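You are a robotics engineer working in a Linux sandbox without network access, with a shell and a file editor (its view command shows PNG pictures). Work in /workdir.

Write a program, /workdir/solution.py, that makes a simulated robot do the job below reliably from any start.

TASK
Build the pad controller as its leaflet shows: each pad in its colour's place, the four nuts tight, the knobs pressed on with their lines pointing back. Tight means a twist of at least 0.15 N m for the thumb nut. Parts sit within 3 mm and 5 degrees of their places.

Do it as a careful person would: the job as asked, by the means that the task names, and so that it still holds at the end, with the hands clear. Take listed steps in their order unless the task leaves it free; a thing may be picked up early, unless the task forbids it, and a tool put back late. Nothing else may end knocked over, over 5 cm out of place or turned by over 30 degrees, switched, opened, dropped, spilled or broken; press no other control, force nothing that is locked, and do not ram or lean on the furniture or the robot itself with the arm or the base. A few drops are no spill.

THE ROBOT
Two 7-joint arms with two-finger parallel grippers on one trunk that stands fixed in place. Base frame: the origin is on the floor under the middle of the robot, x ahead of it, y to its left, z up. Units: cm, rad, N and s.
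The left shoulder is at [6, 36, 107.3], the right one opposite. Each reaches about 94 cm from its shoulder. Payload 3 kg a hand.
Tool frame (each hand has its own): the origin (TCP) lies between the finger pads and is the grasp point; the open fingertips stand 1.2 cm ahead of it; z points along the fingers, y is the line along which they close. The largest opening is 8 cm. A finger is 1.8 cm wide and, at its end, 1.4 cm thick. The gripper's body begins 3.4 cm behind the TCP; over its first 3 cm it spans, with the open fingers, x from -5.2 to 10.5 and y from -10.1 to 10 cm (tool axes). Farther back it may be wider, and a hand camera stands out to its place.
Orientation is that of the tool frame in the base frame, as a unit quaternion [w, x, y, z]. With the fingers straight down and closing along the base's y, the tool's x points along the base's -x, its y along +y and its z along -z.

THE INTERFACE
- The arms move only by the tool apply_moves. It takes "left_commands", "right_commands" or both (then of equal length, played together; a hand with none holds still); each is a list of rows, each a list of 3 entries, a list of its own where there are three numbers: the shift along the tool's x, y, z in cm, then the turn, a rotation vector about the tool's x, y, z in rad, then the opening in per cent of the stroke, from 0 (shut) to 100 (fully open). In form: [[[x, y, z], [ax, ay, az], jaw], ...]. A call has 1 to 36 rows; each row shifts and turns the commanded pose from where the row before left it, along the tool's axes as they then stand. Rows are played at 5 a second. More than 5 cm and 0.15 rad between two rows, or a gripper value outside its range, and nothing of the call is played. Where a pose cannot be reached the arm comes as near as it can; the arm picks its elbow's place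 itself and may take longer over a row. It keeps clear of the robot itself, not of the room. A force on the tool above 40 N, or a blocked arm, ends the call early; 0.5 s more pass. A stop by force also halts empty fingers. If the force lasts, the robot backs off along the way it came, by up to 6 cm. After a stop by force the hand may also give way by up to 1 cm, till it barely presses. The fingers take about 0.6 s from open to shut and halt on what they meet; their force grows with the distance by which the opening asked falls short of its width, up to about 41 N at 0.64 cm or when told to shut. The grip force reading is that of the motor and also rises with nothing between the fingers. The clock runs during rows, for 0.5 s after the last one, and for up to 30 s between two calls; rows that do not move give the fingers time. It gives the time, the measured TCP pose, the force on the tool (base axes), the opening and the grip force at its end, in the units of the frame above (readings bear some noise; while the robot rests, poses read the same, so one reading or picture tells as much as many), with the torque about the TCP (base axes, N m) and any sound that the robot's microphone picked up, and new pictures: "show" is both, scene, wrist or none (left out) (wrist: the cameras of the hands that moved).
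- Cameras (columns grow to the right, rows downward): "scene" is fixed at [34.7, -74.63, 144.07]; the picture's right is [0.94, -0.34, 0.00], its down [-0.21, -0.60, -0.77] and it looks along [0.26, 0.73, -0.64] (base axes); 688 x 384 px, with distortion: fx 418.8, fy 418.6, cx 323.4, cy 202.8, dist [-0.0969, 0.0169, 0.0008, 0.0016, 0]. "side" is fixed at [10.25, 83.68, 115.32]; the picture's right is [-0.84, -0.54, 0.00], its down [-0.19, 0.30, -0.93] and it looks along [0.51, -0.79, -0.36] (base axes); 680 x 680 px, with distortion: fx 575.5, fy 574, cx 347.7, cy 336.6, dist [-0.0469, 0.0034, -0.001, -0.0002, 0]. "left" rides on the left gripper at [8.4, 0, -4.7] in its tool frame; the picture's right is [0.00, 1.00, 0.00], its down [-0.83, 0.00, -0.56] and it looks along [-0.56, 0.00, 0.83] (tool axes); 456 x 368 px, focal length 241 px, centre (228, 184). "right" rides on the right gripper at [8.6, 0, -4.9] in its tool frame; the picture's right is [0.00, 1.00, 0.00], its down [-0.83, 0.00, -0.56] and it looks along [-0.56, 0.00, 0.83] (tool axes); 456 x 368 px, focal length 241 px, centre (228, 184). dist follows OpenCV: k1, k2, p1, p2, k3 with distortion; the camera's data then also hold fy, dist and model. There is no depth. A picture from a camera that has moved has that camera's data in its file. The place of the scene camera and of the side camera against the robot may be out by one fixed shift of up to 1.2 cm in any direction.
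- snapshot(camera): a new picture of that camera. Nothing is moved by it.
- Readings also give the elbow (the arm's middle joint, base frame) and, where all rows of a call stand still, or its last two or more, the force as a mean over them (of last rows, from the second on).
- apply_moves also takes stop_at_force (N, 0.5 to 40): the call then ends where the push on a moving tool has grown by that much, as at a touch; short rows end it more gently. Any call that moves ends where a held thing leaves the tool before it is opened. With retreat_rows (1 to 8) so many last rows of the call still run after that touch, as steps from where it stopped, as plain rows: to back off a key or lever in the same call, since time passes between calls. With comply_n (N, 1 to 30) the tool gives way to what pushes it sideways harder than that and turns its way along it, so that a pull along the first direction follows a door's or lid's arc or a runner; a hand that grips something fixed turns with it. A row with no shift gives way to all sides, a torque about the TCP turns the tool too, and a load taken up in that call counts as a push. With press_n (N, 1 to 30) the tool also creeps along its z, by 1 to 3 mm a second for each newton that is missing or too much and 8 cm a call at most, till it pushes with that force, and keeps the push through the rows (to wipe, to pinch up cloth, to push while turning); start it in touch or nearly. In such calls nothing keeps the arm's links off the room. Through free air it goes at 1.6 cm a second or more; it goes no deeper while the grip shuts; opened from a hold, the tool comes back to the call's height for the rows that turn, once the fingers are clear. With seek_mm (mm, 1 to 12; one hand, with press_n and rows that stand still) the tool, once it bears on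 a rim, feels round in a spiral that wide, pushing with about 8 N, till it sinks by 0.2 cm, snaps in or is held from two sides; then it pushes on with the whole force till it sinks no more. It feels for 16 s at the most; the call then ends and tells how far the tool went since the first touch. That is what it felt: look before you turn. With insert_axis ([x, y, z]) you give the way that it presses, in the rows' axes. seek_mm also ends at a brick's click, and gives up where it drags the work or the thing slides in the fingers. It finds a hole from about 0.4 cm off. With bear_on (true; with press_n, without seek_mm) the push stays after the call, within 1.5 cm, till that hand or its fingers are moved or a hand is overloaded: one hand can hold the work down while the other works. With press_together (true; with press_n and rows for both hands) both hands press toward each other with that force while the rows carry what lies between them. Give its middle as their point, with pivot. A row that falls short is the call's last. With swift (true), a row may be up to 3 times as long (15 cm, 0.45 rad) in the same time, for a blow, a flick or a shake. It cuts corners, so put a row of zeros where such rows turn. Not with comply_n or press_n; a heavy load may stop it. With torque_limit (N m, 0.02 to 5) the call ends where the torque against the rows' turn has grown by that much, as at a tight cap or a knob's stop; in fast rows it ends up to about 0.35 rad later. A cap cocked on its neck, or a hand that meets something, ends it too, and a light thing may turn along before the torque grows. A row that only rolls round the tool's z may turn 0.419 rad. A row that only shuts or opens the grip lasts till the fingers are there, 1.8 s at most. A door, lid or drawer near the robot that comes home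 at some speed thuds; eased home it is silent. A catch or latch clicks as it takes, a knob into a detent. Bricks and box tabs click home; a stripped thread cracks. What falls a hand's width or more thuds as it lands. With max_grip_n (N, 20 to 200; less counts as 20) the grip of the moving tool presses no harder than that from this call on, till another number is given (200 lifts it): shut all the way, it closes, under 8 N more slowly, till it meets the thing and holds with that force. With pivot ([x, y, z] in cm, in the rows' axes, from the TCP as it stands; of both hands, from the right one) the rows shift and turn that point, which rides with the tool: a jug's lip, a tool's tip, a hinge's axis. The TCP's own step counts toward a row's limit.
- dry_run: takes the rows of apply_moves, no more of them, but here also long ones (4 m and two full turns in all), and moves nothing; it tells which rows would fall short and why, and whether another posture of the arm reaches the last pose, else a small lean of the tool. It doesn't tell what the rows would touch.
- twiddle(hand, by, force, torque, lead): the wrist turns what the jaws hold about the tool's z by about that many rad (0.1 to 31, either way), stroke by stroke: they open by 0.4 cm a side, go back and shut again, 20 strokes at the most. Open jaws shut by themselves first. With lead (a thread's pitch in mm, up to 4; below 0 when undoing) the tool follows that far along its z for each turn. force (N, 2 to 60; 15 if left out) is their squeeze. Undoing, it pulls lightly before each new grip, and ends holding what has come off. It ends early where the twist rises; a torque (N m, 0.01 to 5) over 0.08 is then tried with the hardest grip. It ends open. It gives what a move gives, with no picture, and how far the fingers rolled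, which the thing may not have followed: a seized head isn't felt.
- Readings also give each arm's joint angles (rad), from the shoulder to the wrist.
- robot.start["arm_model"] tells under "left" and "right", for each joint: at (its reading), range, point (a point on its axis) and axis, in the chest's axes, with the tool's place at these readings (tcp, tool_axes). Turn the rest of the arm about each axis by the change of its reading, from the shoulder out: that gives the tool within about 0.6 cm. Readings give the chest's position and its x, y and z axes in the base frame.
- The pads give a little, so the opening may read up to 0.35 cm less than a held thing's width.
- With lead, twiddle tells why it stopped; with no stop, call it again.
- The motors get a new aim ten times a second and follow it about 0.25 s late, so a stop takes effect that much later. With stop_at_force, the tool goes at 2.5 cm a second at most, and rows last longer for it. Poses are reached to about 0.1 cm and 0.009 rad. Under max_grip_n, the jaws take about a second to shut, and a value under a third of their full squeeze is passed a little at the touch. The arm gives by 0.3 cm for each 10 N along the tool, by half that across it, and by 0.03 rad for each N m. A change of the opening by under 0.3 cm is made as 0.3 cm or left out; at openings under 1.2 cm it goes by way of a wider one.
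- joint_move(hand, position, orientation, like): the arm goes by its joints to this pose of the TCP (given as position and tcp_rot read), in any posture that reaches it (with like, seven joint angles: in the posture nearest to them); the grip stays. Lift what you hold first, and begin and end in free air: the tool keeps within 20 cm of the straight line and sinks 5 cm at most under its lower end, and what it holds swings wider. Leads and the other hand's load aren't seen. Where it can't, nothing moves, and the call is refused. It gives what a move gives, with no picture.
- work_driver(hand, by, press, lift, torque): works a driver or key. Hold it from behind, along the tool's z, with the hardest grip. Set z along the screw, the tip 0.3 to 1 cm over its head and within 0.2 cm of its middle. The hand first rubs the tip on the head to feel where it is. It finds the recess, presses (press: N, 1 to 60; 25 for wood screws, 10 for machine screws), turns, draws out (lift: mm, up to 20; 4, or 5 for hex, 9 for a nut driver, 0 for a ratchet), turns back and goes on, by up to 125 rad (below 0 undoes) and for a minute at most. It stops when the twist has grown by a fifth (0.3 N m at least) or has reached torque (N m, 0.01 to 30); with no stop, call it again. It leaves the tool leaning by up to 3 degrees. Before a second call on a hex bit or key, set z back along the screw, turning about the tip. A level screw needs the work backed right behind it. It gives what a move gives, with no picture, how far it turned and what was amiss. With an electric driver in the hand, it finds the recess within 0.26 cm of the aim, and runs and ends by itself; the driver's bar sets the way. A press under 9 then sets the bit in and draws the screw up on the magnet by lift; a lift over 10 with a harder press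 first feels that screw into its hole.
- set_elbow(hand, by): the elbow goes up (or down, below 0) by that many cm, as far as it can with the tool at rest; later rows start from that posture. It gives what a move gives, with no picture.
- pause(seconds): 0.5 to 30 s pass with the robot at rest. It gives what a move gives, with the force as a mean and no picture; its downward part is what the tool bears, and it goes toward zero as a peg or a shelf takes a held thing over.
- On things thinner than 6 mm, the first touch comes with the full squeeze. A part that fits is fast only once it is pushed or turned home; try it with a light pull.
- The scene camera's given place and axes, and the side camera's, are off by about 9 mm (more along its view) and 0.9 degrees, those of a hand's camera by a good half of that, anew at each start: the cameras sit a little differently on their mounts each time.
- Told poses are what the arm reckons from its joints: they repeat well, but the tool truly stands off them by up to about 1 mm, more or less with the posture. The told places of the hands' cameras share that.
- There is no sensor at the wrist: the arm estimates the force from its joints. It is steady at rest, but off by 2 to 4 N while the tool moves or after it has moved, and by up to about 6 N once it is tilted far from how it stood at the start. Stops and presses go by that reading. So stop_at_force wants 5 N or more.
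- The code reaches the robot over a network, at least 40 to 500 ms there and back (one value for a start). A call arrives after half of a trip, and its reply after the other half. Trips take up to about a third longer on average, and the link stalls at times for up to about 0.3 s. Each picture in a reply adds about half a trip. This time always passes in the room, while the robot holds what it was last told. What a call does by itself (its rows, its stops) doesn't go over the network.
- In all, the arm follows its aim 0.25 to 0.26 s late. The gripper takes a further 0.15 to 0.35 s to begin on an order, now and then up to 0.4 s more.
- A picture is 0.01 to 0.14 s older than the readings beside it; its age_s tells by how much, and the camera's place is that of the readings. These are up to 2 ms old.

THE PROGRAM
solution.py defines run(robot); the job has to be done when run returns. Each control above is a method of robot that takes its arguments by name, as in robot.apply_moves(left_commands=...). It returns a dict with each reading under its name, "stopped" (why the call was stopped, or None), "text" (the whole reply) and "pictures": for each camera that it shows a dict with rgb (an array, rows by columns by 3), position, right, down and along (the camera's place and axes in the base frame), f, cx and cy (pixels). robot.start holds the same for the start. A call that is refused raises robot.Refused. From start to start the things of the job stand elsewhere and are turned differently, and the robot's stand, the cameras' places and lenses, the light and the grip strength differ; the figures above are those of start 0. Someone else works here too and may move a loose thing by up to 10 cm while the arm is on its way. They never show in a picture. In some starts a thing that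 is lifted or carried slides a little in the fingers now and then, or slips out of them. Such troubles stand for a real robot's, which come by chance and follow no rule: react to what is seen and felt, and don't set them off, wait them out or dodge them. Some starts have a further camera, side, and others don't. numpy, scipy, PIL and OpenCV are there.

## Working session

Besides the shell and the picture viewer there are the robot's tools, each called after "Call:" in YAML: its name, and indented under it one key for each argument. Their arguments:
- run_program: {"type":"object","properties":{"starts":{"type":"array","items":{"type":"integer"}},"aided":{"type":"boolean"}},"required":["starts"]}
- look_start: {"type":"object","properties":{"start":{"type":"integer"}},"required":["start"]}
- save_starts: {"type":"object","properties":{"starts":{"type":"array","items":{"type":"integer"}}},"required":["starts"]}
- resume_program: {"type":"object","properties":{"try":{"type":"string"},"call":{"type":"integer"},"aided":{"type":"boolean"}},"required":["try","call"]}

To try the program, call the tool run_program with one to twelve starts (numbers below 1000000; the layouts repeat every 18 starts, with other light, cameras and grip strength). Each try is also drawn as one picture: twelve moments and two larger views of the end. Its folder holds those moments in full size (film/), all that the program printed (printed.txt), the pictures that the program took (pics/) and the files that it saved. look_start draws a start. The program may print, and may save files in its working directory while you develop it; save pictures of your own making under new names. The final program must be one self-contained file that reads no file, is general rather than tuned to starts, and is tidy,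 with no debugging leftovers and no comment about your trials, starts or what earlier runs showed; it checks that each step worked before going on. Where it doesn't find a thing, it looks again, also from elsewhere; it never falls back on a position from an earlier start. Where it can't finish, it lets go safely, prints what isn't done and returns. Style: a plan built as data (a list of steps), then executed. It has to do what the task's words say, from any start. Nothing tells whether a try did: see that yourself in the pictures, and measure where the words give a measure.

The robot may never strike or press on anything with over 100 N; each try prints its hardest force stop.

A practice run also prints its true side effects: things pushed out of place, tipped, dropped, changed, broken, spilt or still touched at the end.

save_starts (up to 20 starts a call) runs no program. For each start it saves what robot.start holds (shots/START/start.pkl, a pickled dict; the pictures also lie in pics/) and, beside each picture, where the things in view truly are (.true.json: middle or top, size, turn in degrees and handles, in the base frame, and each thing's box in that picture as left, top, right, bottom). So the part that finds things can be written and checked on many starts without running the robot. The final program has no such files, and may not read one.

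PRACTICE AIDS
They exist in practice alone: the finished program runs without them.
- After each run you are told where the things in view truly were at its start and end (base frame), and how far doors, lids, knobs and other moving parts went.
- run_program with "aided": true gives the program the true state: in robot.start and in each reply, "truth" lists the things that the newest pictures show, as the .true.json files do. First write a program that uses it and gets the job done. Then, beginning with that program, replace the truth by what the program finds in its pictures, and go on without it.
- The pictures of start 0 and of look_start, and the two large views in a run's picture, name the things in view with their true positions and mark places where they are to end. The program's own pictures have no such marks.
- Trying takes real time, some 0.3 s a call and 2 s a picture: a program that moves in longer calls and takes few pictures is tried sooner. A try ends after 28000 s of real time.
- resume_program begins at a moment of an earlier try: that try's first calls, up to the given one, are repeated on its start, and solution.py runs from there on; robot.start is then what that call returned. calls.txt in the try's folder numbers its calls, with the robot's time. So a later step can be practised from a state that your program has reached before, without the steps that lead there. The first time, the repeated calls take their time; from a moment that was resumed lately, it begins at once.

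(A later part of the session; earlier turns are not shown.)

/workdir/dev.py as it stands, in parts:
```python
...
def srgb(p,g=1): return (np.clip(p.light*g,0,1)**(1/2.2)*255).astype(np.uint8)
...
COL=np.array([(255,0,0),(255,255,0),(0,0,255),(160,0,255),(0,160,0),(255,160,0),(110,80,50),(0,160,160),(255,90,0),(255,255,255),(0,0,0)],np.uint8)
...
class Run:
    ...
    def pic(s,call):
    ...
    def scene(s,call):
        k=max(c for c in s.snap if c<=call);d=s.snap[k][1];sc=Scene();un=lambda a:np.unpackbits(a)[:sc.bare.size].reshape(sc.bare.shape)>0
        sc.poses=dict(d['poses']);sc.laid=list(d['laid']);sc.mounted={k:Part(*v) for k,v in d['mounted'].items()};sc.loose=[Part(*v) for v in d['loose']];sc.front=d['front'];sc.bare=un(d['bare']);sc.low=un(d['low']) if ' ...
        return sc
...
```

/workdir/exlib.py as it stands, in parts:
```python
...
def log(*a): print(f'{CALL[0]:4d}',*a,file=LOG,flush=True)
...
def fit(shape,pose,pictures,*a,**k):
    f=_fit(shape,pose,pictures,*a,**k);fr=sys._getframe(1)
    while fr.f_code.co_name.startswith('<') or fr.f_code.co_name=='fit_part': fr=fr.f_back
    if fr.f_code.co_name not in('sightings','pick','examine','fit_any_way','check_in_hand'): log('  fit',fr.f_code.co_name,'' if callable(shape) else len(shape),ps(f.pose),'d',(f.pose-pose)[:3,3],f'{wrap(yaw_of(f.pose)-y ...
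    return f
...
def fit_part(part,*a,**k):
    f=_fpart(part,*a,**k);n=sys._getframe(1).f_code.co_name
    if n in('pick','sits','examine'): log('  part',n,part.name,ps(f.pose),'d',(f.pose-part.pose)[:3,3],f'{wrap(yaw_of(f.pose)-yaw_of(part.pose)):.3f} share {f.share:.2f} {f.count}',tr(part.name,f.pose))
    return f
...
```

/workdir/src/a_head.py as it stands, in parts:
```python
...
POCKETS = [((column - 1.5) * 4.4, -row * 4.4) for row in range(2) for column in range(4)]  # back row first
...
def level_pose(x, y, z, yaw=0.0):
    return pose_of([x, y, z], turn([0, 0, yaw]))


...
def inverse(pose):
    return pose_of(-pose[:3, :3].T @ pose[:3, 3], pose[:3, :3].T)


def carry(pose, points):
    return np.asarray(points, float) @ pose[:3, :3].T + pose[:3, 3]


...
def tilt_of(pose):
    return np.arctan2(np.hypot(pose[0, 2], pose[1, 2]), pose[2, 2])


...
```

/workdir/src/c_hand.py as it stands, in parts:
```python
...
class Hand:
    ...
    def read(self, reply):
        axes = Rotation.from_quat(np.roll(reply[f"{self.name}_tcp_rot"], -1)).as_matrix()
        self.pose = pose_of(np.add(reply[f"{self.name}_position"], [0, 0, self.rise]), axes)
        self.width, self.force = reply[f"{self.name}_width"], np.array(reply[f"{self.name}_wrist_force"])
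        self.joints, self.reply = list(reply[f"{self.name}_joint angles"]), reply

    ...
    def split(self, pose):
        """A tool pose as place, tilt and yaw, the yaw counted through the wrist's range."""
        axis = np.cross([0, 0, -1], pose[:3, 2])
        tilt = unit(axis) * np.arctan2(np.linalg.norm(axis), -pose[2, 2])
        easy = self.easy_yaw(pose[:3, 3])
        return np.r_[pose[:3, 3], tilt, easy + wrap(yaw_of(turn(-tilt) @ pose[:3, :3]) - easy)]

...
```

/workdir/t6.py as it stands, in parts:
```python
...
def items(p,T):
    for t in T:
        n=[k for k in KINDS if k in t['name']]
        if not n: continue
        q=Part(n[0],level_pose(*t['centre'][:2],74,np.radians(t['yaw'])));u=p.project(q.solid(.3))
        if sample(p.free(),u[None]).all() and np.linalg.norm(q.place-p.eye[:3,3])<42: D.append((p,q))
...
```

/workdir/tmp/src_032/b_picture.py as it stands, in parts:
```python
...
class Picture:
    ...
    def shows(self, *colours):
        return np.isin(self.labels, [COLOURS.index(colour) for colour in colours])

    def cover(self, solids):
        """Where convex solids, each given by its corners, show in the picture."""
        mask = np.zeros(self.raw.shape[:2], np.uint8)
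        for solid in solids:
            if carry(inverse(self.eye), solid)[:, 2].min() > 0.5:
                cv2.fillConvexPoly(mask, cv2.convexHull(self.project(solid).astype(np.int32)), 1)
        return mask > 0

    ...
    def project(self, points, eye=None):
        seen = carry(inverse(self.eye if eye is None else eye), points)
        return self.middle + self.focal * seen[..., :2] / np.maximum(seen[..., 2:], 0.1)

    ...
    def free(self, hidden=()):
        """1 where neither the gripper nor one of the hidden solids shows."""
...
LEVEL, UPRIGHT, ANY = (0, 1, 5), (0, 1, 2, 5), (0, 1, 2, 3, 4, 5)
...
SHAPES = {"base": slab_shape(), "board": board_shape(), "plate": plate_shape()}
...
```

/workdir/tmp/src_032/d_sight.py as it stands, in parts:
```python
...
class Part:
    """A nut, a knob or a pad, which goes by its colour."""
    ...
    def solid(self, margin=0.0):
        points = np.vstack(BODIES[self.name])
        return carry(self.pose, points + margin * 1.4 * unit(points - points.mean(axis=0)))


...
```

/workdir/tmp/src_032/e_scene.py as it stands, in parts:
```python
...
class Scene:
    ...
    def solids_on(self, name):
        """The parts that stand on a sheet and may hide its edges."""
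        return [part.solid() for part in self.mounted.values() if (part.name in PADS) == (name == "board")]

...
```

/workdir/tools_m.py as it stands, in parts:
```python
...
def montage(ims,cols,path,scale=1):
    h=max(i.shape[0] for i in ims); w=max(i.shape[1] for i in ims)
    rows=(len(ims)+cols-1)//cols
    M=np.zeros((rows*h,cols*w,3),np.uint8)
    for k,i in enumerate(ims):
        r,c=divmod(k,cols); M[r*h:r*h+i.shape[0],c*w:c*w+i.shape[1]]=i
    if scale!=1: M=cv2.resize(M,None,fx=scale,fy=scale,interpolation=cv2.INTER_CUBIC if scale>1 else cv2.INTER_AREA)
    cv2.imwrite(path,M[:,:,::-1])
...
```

View /workdir/tmp/m1.png

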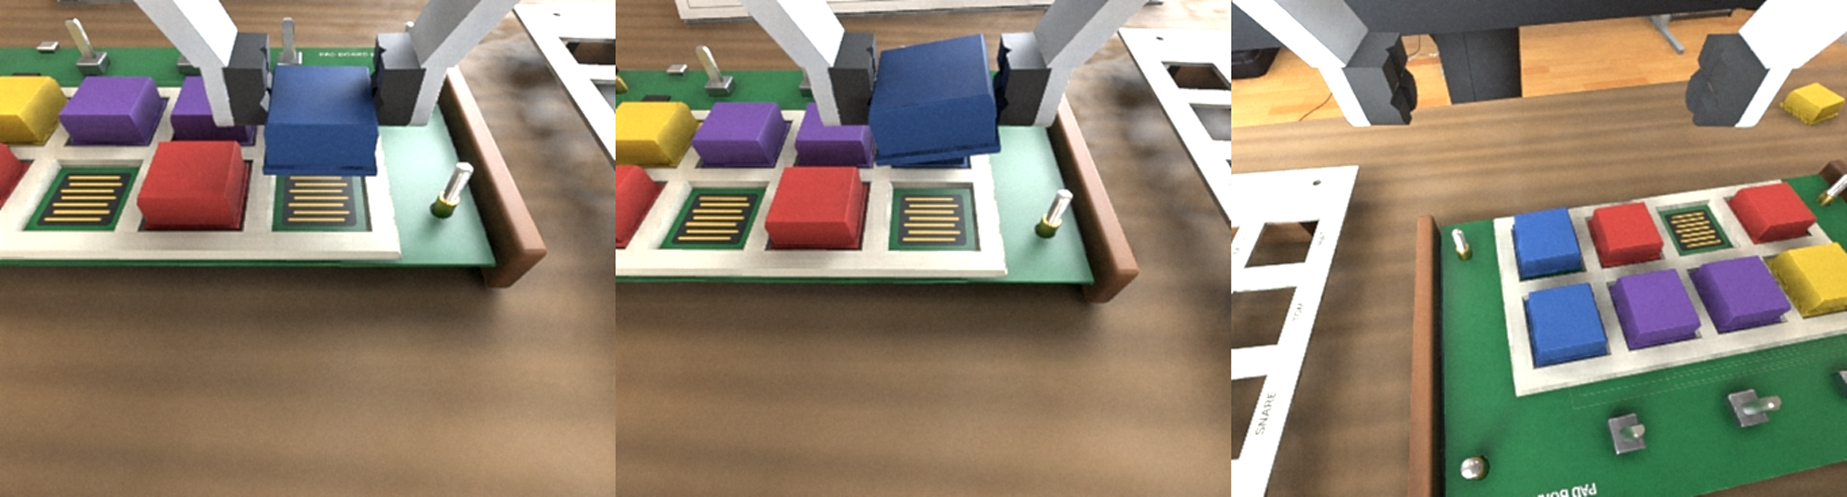

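```bash
cd /workdir; f(){ awk -v a=$2 -v b=$3 '$1>=a && $1<=b' runs/033_start$1/log.txt | grep -v "  pic\| travel \|release\|measure\|unwind\|settle\| lower " | sed 's/ \[[-0-9. ]*\] F/ F/; s/ q .*//' | cut -c1-190; }; f 56 395 470; echo; f 71 790 880
```

```text
 401   anyway purple [46.971 -7.583 75.543 y1.568 t0.021 -0.016] tilt 3.12 share 0.85 229 true [46.9 -7.6 74.7] -90.0 tilt 180 [74.0, 75.5]
 401 > pick right purple[46.971 -7.583 75.543 y1.568 t0.021 -0.016]?1 0.4
 403   part pick purple [46.987 -7.559 75.543 y1.558 t0.021 -0.016] d [0.015 0.024 0.   ] -0.010 share 0.66 47 true [46.9 -7.6 74.7] -90.0 tilt 180 [74.0, 75.5]
 404     mv r pick [45.76 -7.6  77.72] e [ 0.   -0.04  0.02] F [-0.8  0.5  1.1] w 4.5 g 0.1
 405     mv r pick [46.79 -7.57 75.71] e [ 0.08 -0.01 -0.  ] F [-0.7  0.7 -0.9] w 4.5 g 0.1
 406     mv r set_jaw [46.79 -7.57 75.72] e [ 0.08 -0.01  0.01] F [-0.6  0.7 -1. ] w 3.17 g 16.6
 407     mv r pick [46.74 -7.58 76.7 ] e [ 0.03 -0.02 -0.01] F [-0.8 -0.8 -0.1] w 3.14 g 20.6
 407 > set_aside right right
 414     mv r set_jaw [ 47.04 -13.64  76.28] e [-0.05  0.11  0.08] F [ 0.6 -1.3  2. ] w 4.14 g 0.0
 416 > examine right purple[46.750 -13.750 74.000 y1.557 t0.000 0.000]?1
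 424   anyway purple [45.950 -13.656 75.509 y-0.010 t0.015 -0.023] tilt 3.11 share 0.87 234 true [ 46.6 -13.7  75.4] -90.0 tilt 146 [73.9, 77.0]
 424 > pick right purple[45.950 -13.656 75.509 y-0.010 t0.015 -0.023]?1 0.4
 426   part pick purple [45.947 -13.623 75.509 y-0.002 t0.015 -0.023] d [-0.003  0.034  0.   ] 0.008 share 0.80 57 true [ 46.6 -13.7  75.4] -90.0 tilt 146 [73.9, 77.0]
 427     mv r pick [ 44.69 -13.66  77.67] e [-0.02 -0.04  0.01] F [ 1.2 -0.3 -0.8] w 4.5 g 0.0
 428     mv r pick [ 45.66 -13.65  75.69] e [-0.01 -0.02  0.01] F [-1.1 -0.3 -0.4] w 4.5 g 0.1
 429     mv r set_jaw [ 45.66 -13.64  75.7 ] e [-0.01 -0.01  0.02] F [-2.6 -0.9 -1.1] w 3.14 g 20.4
 430     mv r pick [ 45.66 -13.66  76.68] e [-0.01 -0.03  0.  ] F [-1.2 -0.3 -1.8] w 3.14 g 20.6
 430 > set_aside right right
 433 == recover
 433 > set_aside right right
 434   TEXT heard: thud
 434 !! in recover the purple has slipped out of the fingers
 434 == recover
 434 > retrieve right purple [ 43.892 -17.026  95.052]
 436 > examine right purple[43.878 -9.667 74.000 y1.423 t0.000 0.000]?1
 444   anyway purple [44.037 -9.910 75.512 y2.987 t0.005 0.009] tilt 3.13 share 0.82 220 true [44.  -9.9 74.8] 171.0 tilt 179 [74.0, 75.6]
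 450 == seat pad 3 919.3
 450 > examine right purple[44.037 -9.910 75.512 y2.987 t0.005 0.009]?1
 458   anyway purple [44.062 -9.858 75.507 y2.975 t-0.007 -0.037] tilt 3.10 share 0.79 215 true [44.  -9.9 74.8] 171.0 tilt 179 [74.0, 75.6]
 458 > pick right purple[44.062 -9.858 75.507 y2.975 t-0.007 -0.037]?1 0.4
 460   part pick purple [44.085 -9.905 75.507 y2.987 t-0.007 -0.038] d [ 0.024 -0.046  0.   ] 0.012 share 0.59 42 true [44.  -9.9 74.8] 171.0 tilt 179 [74.0, 75.6]
 461     mv r pick [44.27 -8.64 78.01] e [-0.02  0.04 -0.05] F [-0.7  0.1  0. ] w 4.5 g 0.1
 462   STOP apply_moves stopped in row 6 (right hand): the force on the tool changed by as much as was asked; the commanded pose now lies on the row's line, as far along as the tool got None
 462     mv r pick [44.13 -9.19 76.98] e [-0.    0.44  0.9 ] F [ 0.3  1.  -0.3] w 4.5 g 0.2
 463     mv r set_jaw [44.14 -9.2  77.  ] e [ 0.01 -0.01  0.02] F [ 0.3  0.8 -0.6] w 4.5 g 0.2
 465 !! the fingers didn't close on the purple
 465 == recover

 794     mv r set_jaw [56.75 -5.25 75.95] e [ 0.04  0.04 -0.02] F [1.5 0.  0.7] w 4.1 g 0.1
 796 > examine right red[56.750 -5.000 74.000 y3.140 t0.000 0.000]?1
 804   anyway red [56.724 -4.457 75.534 y1.569 t0.016 -0.023] tilt 3.11 share 0.90 243 true [56.7 -4.4 74.7] 0.0 tilt 180 [74.0, 75.5]
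 804 > pick right red[56.724 -4.457 75.534 y1.569 t0.016 -0.023]?1 0.4
 806   part pick red [56.742 -4.535 75.534 y1.566 t0.016 -0.023] d [ 0.018 -0.078  0.   ] -0.003 share 0.93 66 true [56.7 -4.4 74.7] 0.0 tilt 180 [74.0, 75.5]
 807     mv r pick [56.67 -5.43 77.77] e [-0.08 -0.04  0.03] F [ 0.7 -1.   2. ] w 4.6 g 0.1
 808     mv r pick [56.79 -4.73 75.67] e [0.04 0.01 0.03] F [-0.1 -1.4  2.1] w 4.6 g 0.0
 809     mv r set_jaw [56.79 -4.74 75.68] e [ 0.04 -0.    0.04] F [ 0.  -1.4  2.1] w 3.16 g 18.8
 810     mv r pick [56.83 -4.77 76.68] e [ 0.08 -0.03  0.04] F [ 0.3 -1.1  0.2] w 3.12 g 18.9
 810 > set_aside right right
 817     mv r set_jaw [ 56.41 -10.21  76.19] e [ 0.04 -0.05 -0.02] F [2.2 0.2 0.6] w 4.13 g 0.1
 819 > examine right red[56.750 -10.500 74.000 y2.370 t0.000 0.000]?1
 827   anyway red [57.412 -11.207 75.532 y-0.781 t-0.005 0.010] tilt 3.13 share 0.82 223 true [ 57.4 -11.2  74.7] 45.0 tilt 180 [74.0, 75.5]
 827 > pick right red[57.412 -11.207 75.532 y-0.781 t-0.005 0.010]?1 0.4
 829   part pick red [57.363 -11.252 75.532 y-0.771 t-0.005 0.010] d [-0.049 -0.045  0.   ] 0.010 share 0.92 65 true [ 57.4 -11.2  74.7] 45.0 tilt 180 [74.0, 75.5]
 830     mv r pick [ 56.6  -11.99  77.73] e [-0.02  0.01 -0.02] F [-0.5 -0.8  2.1] w 4.56 g 0.0
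 831     mv r pick [ 57.22 -11.46  75.71] e [ 0.03 -0.04  0.  ] F [ 0.5 -1.9  1.2] w 4.56 g 0.1
 832     mv r set_jaw [ 57.22 -11.46  75.7 ] e [ 0.03 -0.04 -0.01] F [ 0.3 -1.9  1.3] w 3.16 g 19.1
 833     mv r pick [ 57.2  -11.47  76.66] e [ 0.01 -0.05 -0.05] F [ 0.9 -1.1  0. ] w 3.16 g 19.5
 833 > set_aside right right
 840     mv r set_jaw [ 56.84 -17.29  76.17] e [-0.02 -0.   -0.09] F [2.3 1.  0.7] w 4.13 g 0.1
 842 > examine right red[57.000 -17.750 74.000 y0.270 t0.000 0.000]?1
 850   anyway red [57.233 -18.839 75.507 y-2.886 t0.023 0.004] tilt 3.12 share 0.83 226 true [ 57.2 -18.8  74.7] 105.0 tilt 180 [74.0, 75.5]
 850 > pick right red[57.233 -18.839 75.507 y-2.886 t0.023 0.004]?1 0.4
 852   part pick red [57.282 -18.848 75.507 y-2.880 t0.023 0.004] d [ 0.05  -0.009  0.   ] 0.006 share 0.61 43 true [ 57.2 -18.8  74.7] 105.0 tilt 180 [74.0, 75.5]
 853     mv r pick [ 56.11 -19.18  77.68] e [ 0.02 -0.02  0.01] F [ 1.7 -0.1  0.8] w 4.6 g 0.0
 854     mv r pick [ 56.99 -18.92  75.69] e [-0.03 -0.    0.  ] F [2.8 0.6 2.1] w 4.6 g 0.1
 855     mv r set_jaw [ 56.99 -18.93  75.69] e [-0.03 -0.01  0.  ] F [2.8 0.7 2. ] w 3.16 g 19.1
 856     mv r pick [ 57.   -18.96  76.7 ] e [-0.02 -0.04  0.01] F [2.8 0.1 0.6] w 3.16 g 19.3
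 856 > set_aside right right
 859 == recover
 859 > set_aside right right
 866     mv r set_jaw [ 56.77 -12.64  76.64] e [0.05 0.03 0.35] F [-0.5 -0.4  2.5] w 4.13 g 0.1
 874 == seat pad 7 1865.5
 874 > examine right red[56.750 -12.250 74.000 y1.581 t0.000 0.000]?1
```

```bash
cd /workdir; cat > t2.py <<'E'
from dev import *
import re
def ev(name):
    r=Run(name);L=open(r.dir+'/log.txt').read().split('\n')
    ends=[(int(l.split()[0]),l) for l in L if 'fit measure 352' in l]
    for c,l in ends:
        sc=r.scene(c)
        if len(sc.mounted)<(8 if name!='033_start54' else 6) or (name=='033_start54' and c>520): continue
        pics=[r.pic(k) for k in sorted(r.pics) if k<=c][-3:]
        f=fit(SHAPES['board'],sc.poses['board'],pics,LEVEL,(8,6,4,3,2),sc.solids_on('board'));B=f.pose
        out=[]
        pads={k:Part(p.name,B@level_pose(*k,0)) for k,p in sc.mounted.items()}
        if name=='033_start54': pads[POCKETS[7]]=Part('blue',B@level_pose(*POCKETS[7],0))
        for k,p in pads.items():
            g=fit_part(p,pics,(4,3,2,1.5),ANY);rel=inverse(p.pose)@g.pose;m=carry(rel,[0,0,.75])-[0,0,.75]
            out.append(f'{p.name[0]} {max(abs(m[:2])):.2f} {m[2]:.2f} {np.degrees(tilt_of(rel)):.1f} {g.share:.2f}')
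        print(name[-7:],c,' | '.join(out),flush=True)
for n in sys.argv[1:]: ev(n)
E
(python t2.py 033_start54 033_start63 033_start55 033_start57 033_start59 033_start60 033_start65 033_start68 033_start70 > tmp/a.txt &
python t2.py $(cd runs; ls -d 032*) > tmp/b.txt; wait); cat tmp/a.txt tmp/b.txt
```

```text
start54 499 y 0.04 -0.04 6.1 0.93 | p 0.02 0.03 5.3 0.88 | p 0.04 -0.01 2.2 0.82 | b 0.10 -0.24 5.0 0.77 | r 0.07 0.18 7.2 0.76 | r 0.06 0.17 10.3 0.75 | b 0.05 0.02 8.5 0.75
start63 475 y 0.06 -0.10 1.0 0.89 | p 0.03 -0.03 1.8 0.99 | p 0.01 -0.09 2.8 0.96 | b 0.05 -0.22 2.1 0.78 | r 0.26 -0.05 12.7 0.78 | r 0.01 -0.06 9.7 0.73 | b 0.03 -0.03 7.6 0.78 | y 0.02 0.00 4.5 0.91
start63 522 y 0.05 -0.08 2.4 0.97 | p 0.02 -0.04 2.4 0.91 | p 0.02 -0.12 1.4 0.93 | b 0.05 -0.23 2.5 0.81 | r 0.09 0.09 12.8 0.62 | r 0.05 0.04 13.9 0.72 | b 0.03 -0.09 6.6 0.83 | y 0.02 0.02 4.1 0.90
start63 528 y 0.04 -0.06 4.3 0.97 | p 0.05 0.01 2.5 0.89 | p 0.02 -0.06 1.4 0.97 | b 0.03 -0.17 2.9 0.81 | r 0.15 0.20 12.0 0.68 | r 0.03 0.08 11.2 0.77 | b 0.06 -0.03 5.0 0.81 | y 0.03 0.03 3.6 0.98
start55 493 y 0.06 -0.10 1.5 0.95 | p 0.06 -0.12 5.0 0.94 | p 0.06 -0.11 5.0 0.98 | b 0.12 -0.26 3.7 0.81 | r 0.11 0.19 7.5 0.78 | r 0.05 0.15 12.3 0.78 | b 0.05 -0.08 7.2 0.81 | y 0.01 0.05 5.5 0.87
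start55 540 y 0.08 -0.11 1.0 0.95 | p 0.06 -0.10 3.7 0.97 | p 0.05 -0.10 1.0 0.98 | b 0.12 -0.25 2.5 0.82 | r 0.10 0.17 7.8 0.76 | r 0.04 0.12 11.9 0.73 | b 0.07 -0.07 7.0 0.79 | y 0.02 -0.03 4.3 0.86
start55 546 y 0.06 -0.07 2.1 0.92 | p 0.04 -0.06 2.9 0.99 | p 0.03 -0.05 1.8 0.95 | b 0.11 -0.24 2.5 0.81 | r 0.11 0.21 7.4 0.77 | r 0.06 0.18 12.5 0.77 | b 0.06 -0.05 6.8 0.81 | y 0.04 -0.00 4.4 0.94
start57 491 y 0.05 -0.14 2.0 0.88 | p 0.00 -0.01 2.7 0.94 | p 0.02 -0.08 2.7 0.94 | b 0.07 -0.21 3.6 0.82 | r 0.06 0.10 6.5 0.73 | r 0.03 0.08 11.4 0.72 | b 0.06 -0.10 7.1 0.80 | y 0.05 -0.01 6.7 0.90
start57 541 y 0.06 -0.14 1.9 0.92 | p 0.01 -0.03 2.6 0.98 | p 0.01 -0.07 2.3 0.94 | b 0.08 -0.24 2.5 0.85 | r 0.10 0.19 7.1 0.78 | r 0.03 0.01 13.5 0.71 | b 0.06 -0.07 7.4 0.78 | y 0.03 0.03 5.9 0.89
start57 547 y 0.05 -0.12 1.0 0.94 | p 0.01 -0.04 1.8 0.99 | p 0.01 -0.09 2.4 0.90 | b 0.10 -0.28 3.9 0.82 | r 0.06 0.14 7.2 0.72 | r 0.02 0.08 13.6 0.71 | b 0.05 -0.08 7.9 0.78 | y 0.06 -0.08 7.9 0.87
start59 927 y 0.02 -0.05 1.5 0.90 | p 0.03 -0.04 3.5 0.95 | p 0.01 -0.06 1.4 0.87 | b 0.09 -0.27 4.1 0.79 | r 0.11 0.21 6.3 0.81 | r 0.03 0.18 12.3 0.78 | b 0.05 -0.07 8.9 0.83 | y 0.02 0.01 4.5 0.95
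start60 469 y 0.05 -0.13 3.7 0.90 | p 0.02 -0.08 4.6 0.88 | p 0.02 -0.12 2.5 0.93 | b 0.09 -0.27 3.5 0.81 | r 0.10 0.15 8.2 0.77 | r 0.02 0.09 11.3 0.78 | b 0.09 -0.15 7.4 0.77 | y 0.02 0.01 5.2 0.93
start60 516 y 0.01 -0.06 0.7 0.88 | p 0.06 0.03 6.5 0.89 | p 0.04 0.01 5.9 0.90 | b 0.07 -0.25 5.3 0.78 | r 0.09 0.21 6.5 0.80 | r 0.01 0.05 12.5 0.71 | b 0.08 -0.18 6.6 0.78 | y 0.01 0.08 6.4 0.92
start60 523 y 0.06 -0.14 1.3 0.97 | p 0.01 -0.10 3.9 0.87 | p 0.03 -0.12 3.7 0.87 | b 0.12 -0.32 3.8 0.78 | r 0.10 0.16 8.6 0.74 | r 0.03 0.15 13.3 0.81 | b 0.08 -0.08 8.5 0.76 | y 0.03 -0.02 7.2 0.92
start65 560 y 0.02 -0.11 0.2 0.88 | p 0.03 -0.07 4.4 0.87 | p 0.03 -0.10 2.4 0.89 | b 0.08 -0.28 2.8 0.85 | r 0.07 0.13 5.7 0.84 | r 0.02 0.00 9.1 0.74 | b 0.04 -0.13 5.9 0.74 | y 0.03 0.02 4.6 0.97
start65 606 y 0.03 -0.11 1.0 0.90 | p 0.02 -0.09 3.0 0.97 | p 0.04 -0.14 2.5 0.92 | b 0.09 -0.28 3.1 0.82 | r 0.02 -0.02 7.1 0.78 | r 0.04 -0.10 10.1 0.80 | b 0.05 -0.09 6.4 0.79 | y 0.05 -0.05 6.0 0.90
start65 612 y 0.04 -0.14 3.2 0.87 | p 0.02 -0.08 2.8 0.94 | p 0.02 -0.09 1.9 0.90 | b 0.06 -0.23 2.6 0.77 | r 0.05 0.10 6.4 0.84 | r 0.03 -0.03 8.6 0.85 | b 0.06 -0.10 7.0 0.80 | y 0.04 0.01 4.2 0.97
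start68 649 y 0.11 -0.28 1.6 0.90 | p 0.02 -0.06 8.1 0.90 | p 0.01 -0.11 7.3 0.87 | b 0.12 -0.40 5.0 0.74 | r 0.06 0.01 6.3 0.82 | r 0.04 -0.07 10.0 0.77 | b 0.11 -0.25 5.7 0.82 | y 0.06 -0.08 3.9 0.89
start70 408 y 0.10 -0.16 1.0 0.91 | p 0.04 -0.07 1.4 0.96 | p 0.06 -0.11 5.9 0.92 | b 0.09 -0.21 0.8 0.78 | r 0.07 0.10 6.4 0.80 | r 0.02 0.07 12.6 0.75 | b 0.07 -0.07 8.4 0.80 | y 0.04 -0.01 3.7 0.95
start70 459 y 0.07 -0.14 0.6 0.91 | p 0.03 0.07 3.8 0.94 | p 0.02 -0.03 2.4 0.90 | b 0.11 -0.27 3.3 0.79 | r 0.07 0.20 6.6 0.74 | r 0.04 0.18 13.0 0.75 | b 0.07 -0.19 9.8 0.75 | y 0.02 0.10 4.7 0.95
start70 466 y 0.09 -0.16 1.5 0.91 | p 0.04 -0.06 1.6 0.96 | p 0.05 -0.10 2.8 0.89 | b 0.09 -0.22 0.8 0.80 | r 0.09 0.15 6.5 0.79 | r 0.01 0.10 11.5 0.77 | b 0.05 -0.06 7.5 0.79 | y 0.03 -0.01 4.9 0.93
start36 364 y 0.06 -0.10 2.0 0.97 | p 0.05 -0.11 0.9 0.98 | p 0.05 -0.10 0.2 0.91 | b 0.10 -0.26 1.3 0.81 | r 0.09 0.12 6.8 0.77 | r 0.04 -0.01 7.7 0.70 | b 0.07 -0.09 6.0 0.80 | y 0.04 -0.04 3.0 0.93
start37 351 y 0.06 -0.11 2.0 0.95 | p 0.05 -0.09 1.8 0.96 | p 0.05 -0.13 3.1 0.95 | b 0.12 -0.31 3.8 0.82 | r 0.09 0.17 7.3 0.80 | r 0.04 0.09 14.8 0.69 | b 0.05 -0.04 7.6 0.78 | y 0.03 0.02 4.6 0.91
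start38 426 y 0.04 -0.10 1.5 0.91 | p 0.04 -0.11 1.9 0.97 | p 0.03 -0.16 1.7 0.86 | b 0.13 -0.36 1.8 0.82 | r 0.08 0.13 6.9 0.75 | r 0.06 0.10 11.8 0.64 | b 0.08 -0.19 6.9 0.76 | y 0.05 -0.02 6.8 0.87
start39 355 y 0.06 -0.11 1.9 0.94 | p 0.04 0.02 4.2 0.92 | p 0.02 -0.09 3.7 0.93 | b 0.06 -0.22 3.7 0.88 | r 0.09 0.16 7.5 0.80 | r 0.05 0.18 17.5 0.75 | b 0.06 -0.06 7.1 0.82 | y 0.04 0.02 4.4 0.94
start40 355 y 0.06 -0.16 1.2 0.83 | p 0.05 -0.02 3.5 0.87 | p 0.07 0.05 6.9 0.84 | b 0.09 -0.30 5.8 0.73 | r 0.06 0.11 6.9 0.82 | r 0.06 0.11 12.6 0.75 | b 0.10 -0.22 7.9 0.80 | y 0.03 -0.01 4.7 0.91
start41 391 y 0.04 -0.19 1.0 0.85 | p 0.03 -0.08 1.0 0.89 | p 0.03 -0.09 3.3 0.89 | b 0.13 -0.34 4.5 0.82 | r 0.05 0.07 6.8 0.79 | r 0.02 0.07 9.2 0.83 | b 0.10 -0.27 9.1 0.75 | y 0.05 -0.02 7.1 0.85
start44 369 y 0.07 -0.19 0.5 0.86 | p 0.02 0.00 5.9 0.92 | p 0.03 0.03 6.6 0.87 | b 0.09 -0.26 4.2 0.78 | r 0.09 0.15 6.2 0.72 | r 0.01 -0.00 8.1 0.73 | b 0.08 -0.21 6.3 0.80 | y 0.04 0.01 6.0 0.91
start46 330 y 0.03 -0.12 4.2 0.95 | p 0.03 -0.05 3.7 0.94 | p 0.02 -0.07 3.1 0.87 | b 0.09 -0.25 5.4 0.76 | r 0.04 0.09 6.4 0.82 | r 0.02 0.05 9.0 0.71 | b 0.07 -0.07 5.4 0.79 | y 0.06 -0.04 4.0 0.96
start47 379 y 0.02 -0.13 3.4 0.85 | p 0.03 -0.08 4.0 0.92 | p 0.07 0.03 8.5 0.85 | b 0.09 -0.34 7.0 0.78 | r 0.03 0.08 6.0 0.83 | r 0.02 0.01 7.0 0.78 | b 0.07 -0.10 5.5 0.72 | y 0.03 0.03 5.3 0.91
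start48 356 y 0.03 -0.07 2.4 0.95 | p 0.05 -0.11 0.9 0.95 | p 0.04 -0.10 1.7 0.95 | b 0.09 -0.26 2.8 0.83 | r 0.07 0.13 6.6 0.79 | r 0.02 0.09 11.5 0.75 | b 0.08 -0.15 5.7 0.78 | y 0.04 -0.08 9.2 0.90
start51 400 y 0.07 -0.15 1.5 0.91 | p 0.06 -0.12 2.2 0.95 | p 0.06 -0.15 2.1 0.88 | b 0.12 -0.32 4.6 0.78 | r 0.06 0.08 6.9 0.78 | r 0.03 0.05 12.5 0.76 | b 0.09 -0.20 6.9 0.76 | y 0.04 -0.06 4.9 0.96
start51 469 y 0.06 -0.15 1.3 0.91 | p 0.06 -0.14 2.0 0.99 | p 0.05 -0.14 1.0 0.95 | b 0.11 -0.32 2.6 0.79 | r 0.09 0.13 6.7 0.74 | r 0.03 0.08 12.2 0.75 | b 0.06 -0.09 7.1 0.78 | y 0.05 -0.11 5.5 0.87
start51 475 y 0.05 -0.12 0.7 0.87 | p 0.04 -0.10 2.8 0.96 | p 0.04 -0.09 1.1 0.89 | b 0.12 -0.31 2.6 0.81 | r 0.07 0.07 6.9 0.75 | r 0.03 -0.05 8.4 0.67 | b 0.09 -0.27 8.1 0.79 | y 0.05 -0.09 6.4 0.88
start51 520 y 0.06 -0.13 1.8 0.97 | p 0.06 -0.12 1.4 0.96 | p 0.05 -0.12 0.8 0.97 | b 0.11 -0.28 3.4 0.78 | r 0.07 0.09 6.8 0.77 | r 0.02 0.04 11.0 0.75 | b 0.09 -0.19 6.6 0.82 | y 0.04 -0.08 5.4 0.97
start51 526 y 0.07 -0.14 1.3 0.91 | p 0.06 -0.13 2.3 0.99 | p 0.05 -0.13 0.9 0.93 | b 0.14 -0.37 2.7 0.83 | r 0.09 0.12 6.4 0.77 | r 0.03 0.09 12.1 0.75 | b 0.08 -0.18 7.3 0.77 | y 0.04 -0.09 7.6 0.90
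start53 363 y 0.06 -0.14 2.8 0.92 | p 0.03 -0.11 4.0 0.84 | p 0.02 -0.08 4.5 0.87 | b 0.11 -0.30 5.1 0.83 | r 0.02 0.06 7.8 0.79 | r 0.01 0.07 9.8 0.79 | b 0.05 -0.11 7.4 0.75 | y 0.03 0.00 6.6 0.88
```

```bash
cd /workdir; cat > t3.py <<'E'
from dev import *
def ev(name):
    r=Run(name);Y=[];N=[]
    ks=[k for k in sorted(r.pics) if 'plate' in r.scene(k).laid and r.pics[k]['tag'].startswith('look')][:14]
    for k in ks:
        sc=r.scene(k);p=r.pic(k);fr=p.free()>0
        for part in sc.mounted.values():
            if part.name in('yellow','nut'):
                m=cv2.erode(np.uint8(p.cover([part.solid()])),np.ones((5,5),np.uint8))>0
                m&=fr
                if m.sum()>60: (Y if part.name=='yellow' else N).append([p.shows(c)[m].mean() for c in('yellow','brass','white','wood')])
    if Y and N: print(name[-7:],len(Y),'pad brass pct',np.percentile(np.array(Y)[:,1],[50,90,100]).round(2),len(N),'nut brass',np.percentile(np.array(N)[:,1],[0,10,50]).round(2),'nut mean',np.mean(N,0).round(2),flush=True)
for n in sys.argv[1:]: ev(n)
E
(python t3.py 033_start55 033_start57 033_start59 033_start60 033_start65 033_start68 033_start70 > tmp/a.txt &
python t3.py $(cd runs; ls -d 032*) > tmp/b.txt; wait); cat tmp/a.txt tmp/b.txt
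cat > t1.py <<'E'
from dev import *
r=Run('033_start60');r2=Run('033_start65');out=[]
for rr,ks,P in ((r,(984,987,989,991),(66.2,7.5,77.6)),(r2,(980,985,987),(63.9,-8.8,78))):
  for k in ks:
    p=rr.pic(k);u=p.project(np.array(P)).astype(int);s=np.s_[max(0,u[1]-45):u[1]+45,max(0,u[0]-45):u[0]+45]
    out.append(cv2.resize(np.vstack([srgb(p,1.3)[s],COL[p.labels][s]]),(240,480),interpolation=cv2.INTER_NEAREST))
montage(out,7,'/workdir/tmp/m1.png',1)
E
python t1.py
```

```text
start55 14 pad brass pct [0.06 0.1  0.1 ] 22 nut brass [0.89 0.91 0.96] nut mean [0.   0.95 0.   0.04]
start57 9 pad brass pct [0.05 0.06 0.06] 15 nut brass [0.68 0.88 0.97] nut mean [0.   0.94 0.   0.03]
start59 8 pad brass pct [0.06 0.09 0.11] 3 nut brass [0.97 0.98 1.  ] nut mean [0.   0.99 0.   0.01]
start68 8 pad brass pct [0.06 0.08 0.08] 3 nut brass [0.96 0.96 1.  ] nut mean [0.   0.98 0.   0.02]
start38 2 pad brass pct [0.06 0.06 0.06] 1 nut brass [0.98 0.98 0.98] nut mean [0.   0.98 0.   0.01]
start40 7 pad brass pct [0.07 0.37 0.39] 7 nut brass [0.94 0.95 0.97] nut mean [0.01 0.97 0.   0.01]
start41 8 pad brass pct [0.07 0.08 0.09] 9 nut brass [0.61 0.74 0.97] nut mean [0.   0.91 0.   0.03]
start44 3 pad brass pct [0.06 0.07 0.07] 2 nut brass [0.9  0.91 0.93] nut mean [0.   0.93 0.   0.04]
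start47 4 pad brass pct [0.07 0.07 0.07] 1 nut brass [0.87 0.87 0.87] nut mean [0.   0.87 0.   0.13]
start48 5 pad brass pct [0.06 0.08 0.08] 3 nut brass [0.93 0.94 0.98] nut mean [0.   0.97 0.   0.  ]
start51 8 pad brass pct [0.06 0.07 0.07] 9 nut brass [0.9  0.92 0.98] nut mean [0.   0.96 0.   0.04]
start53 11 pad brass pct [0.06 0.53 0.56] 3 nut brass [0.82 0.83 0.89] nut mean [0.   0.9  0.   0.01]
```

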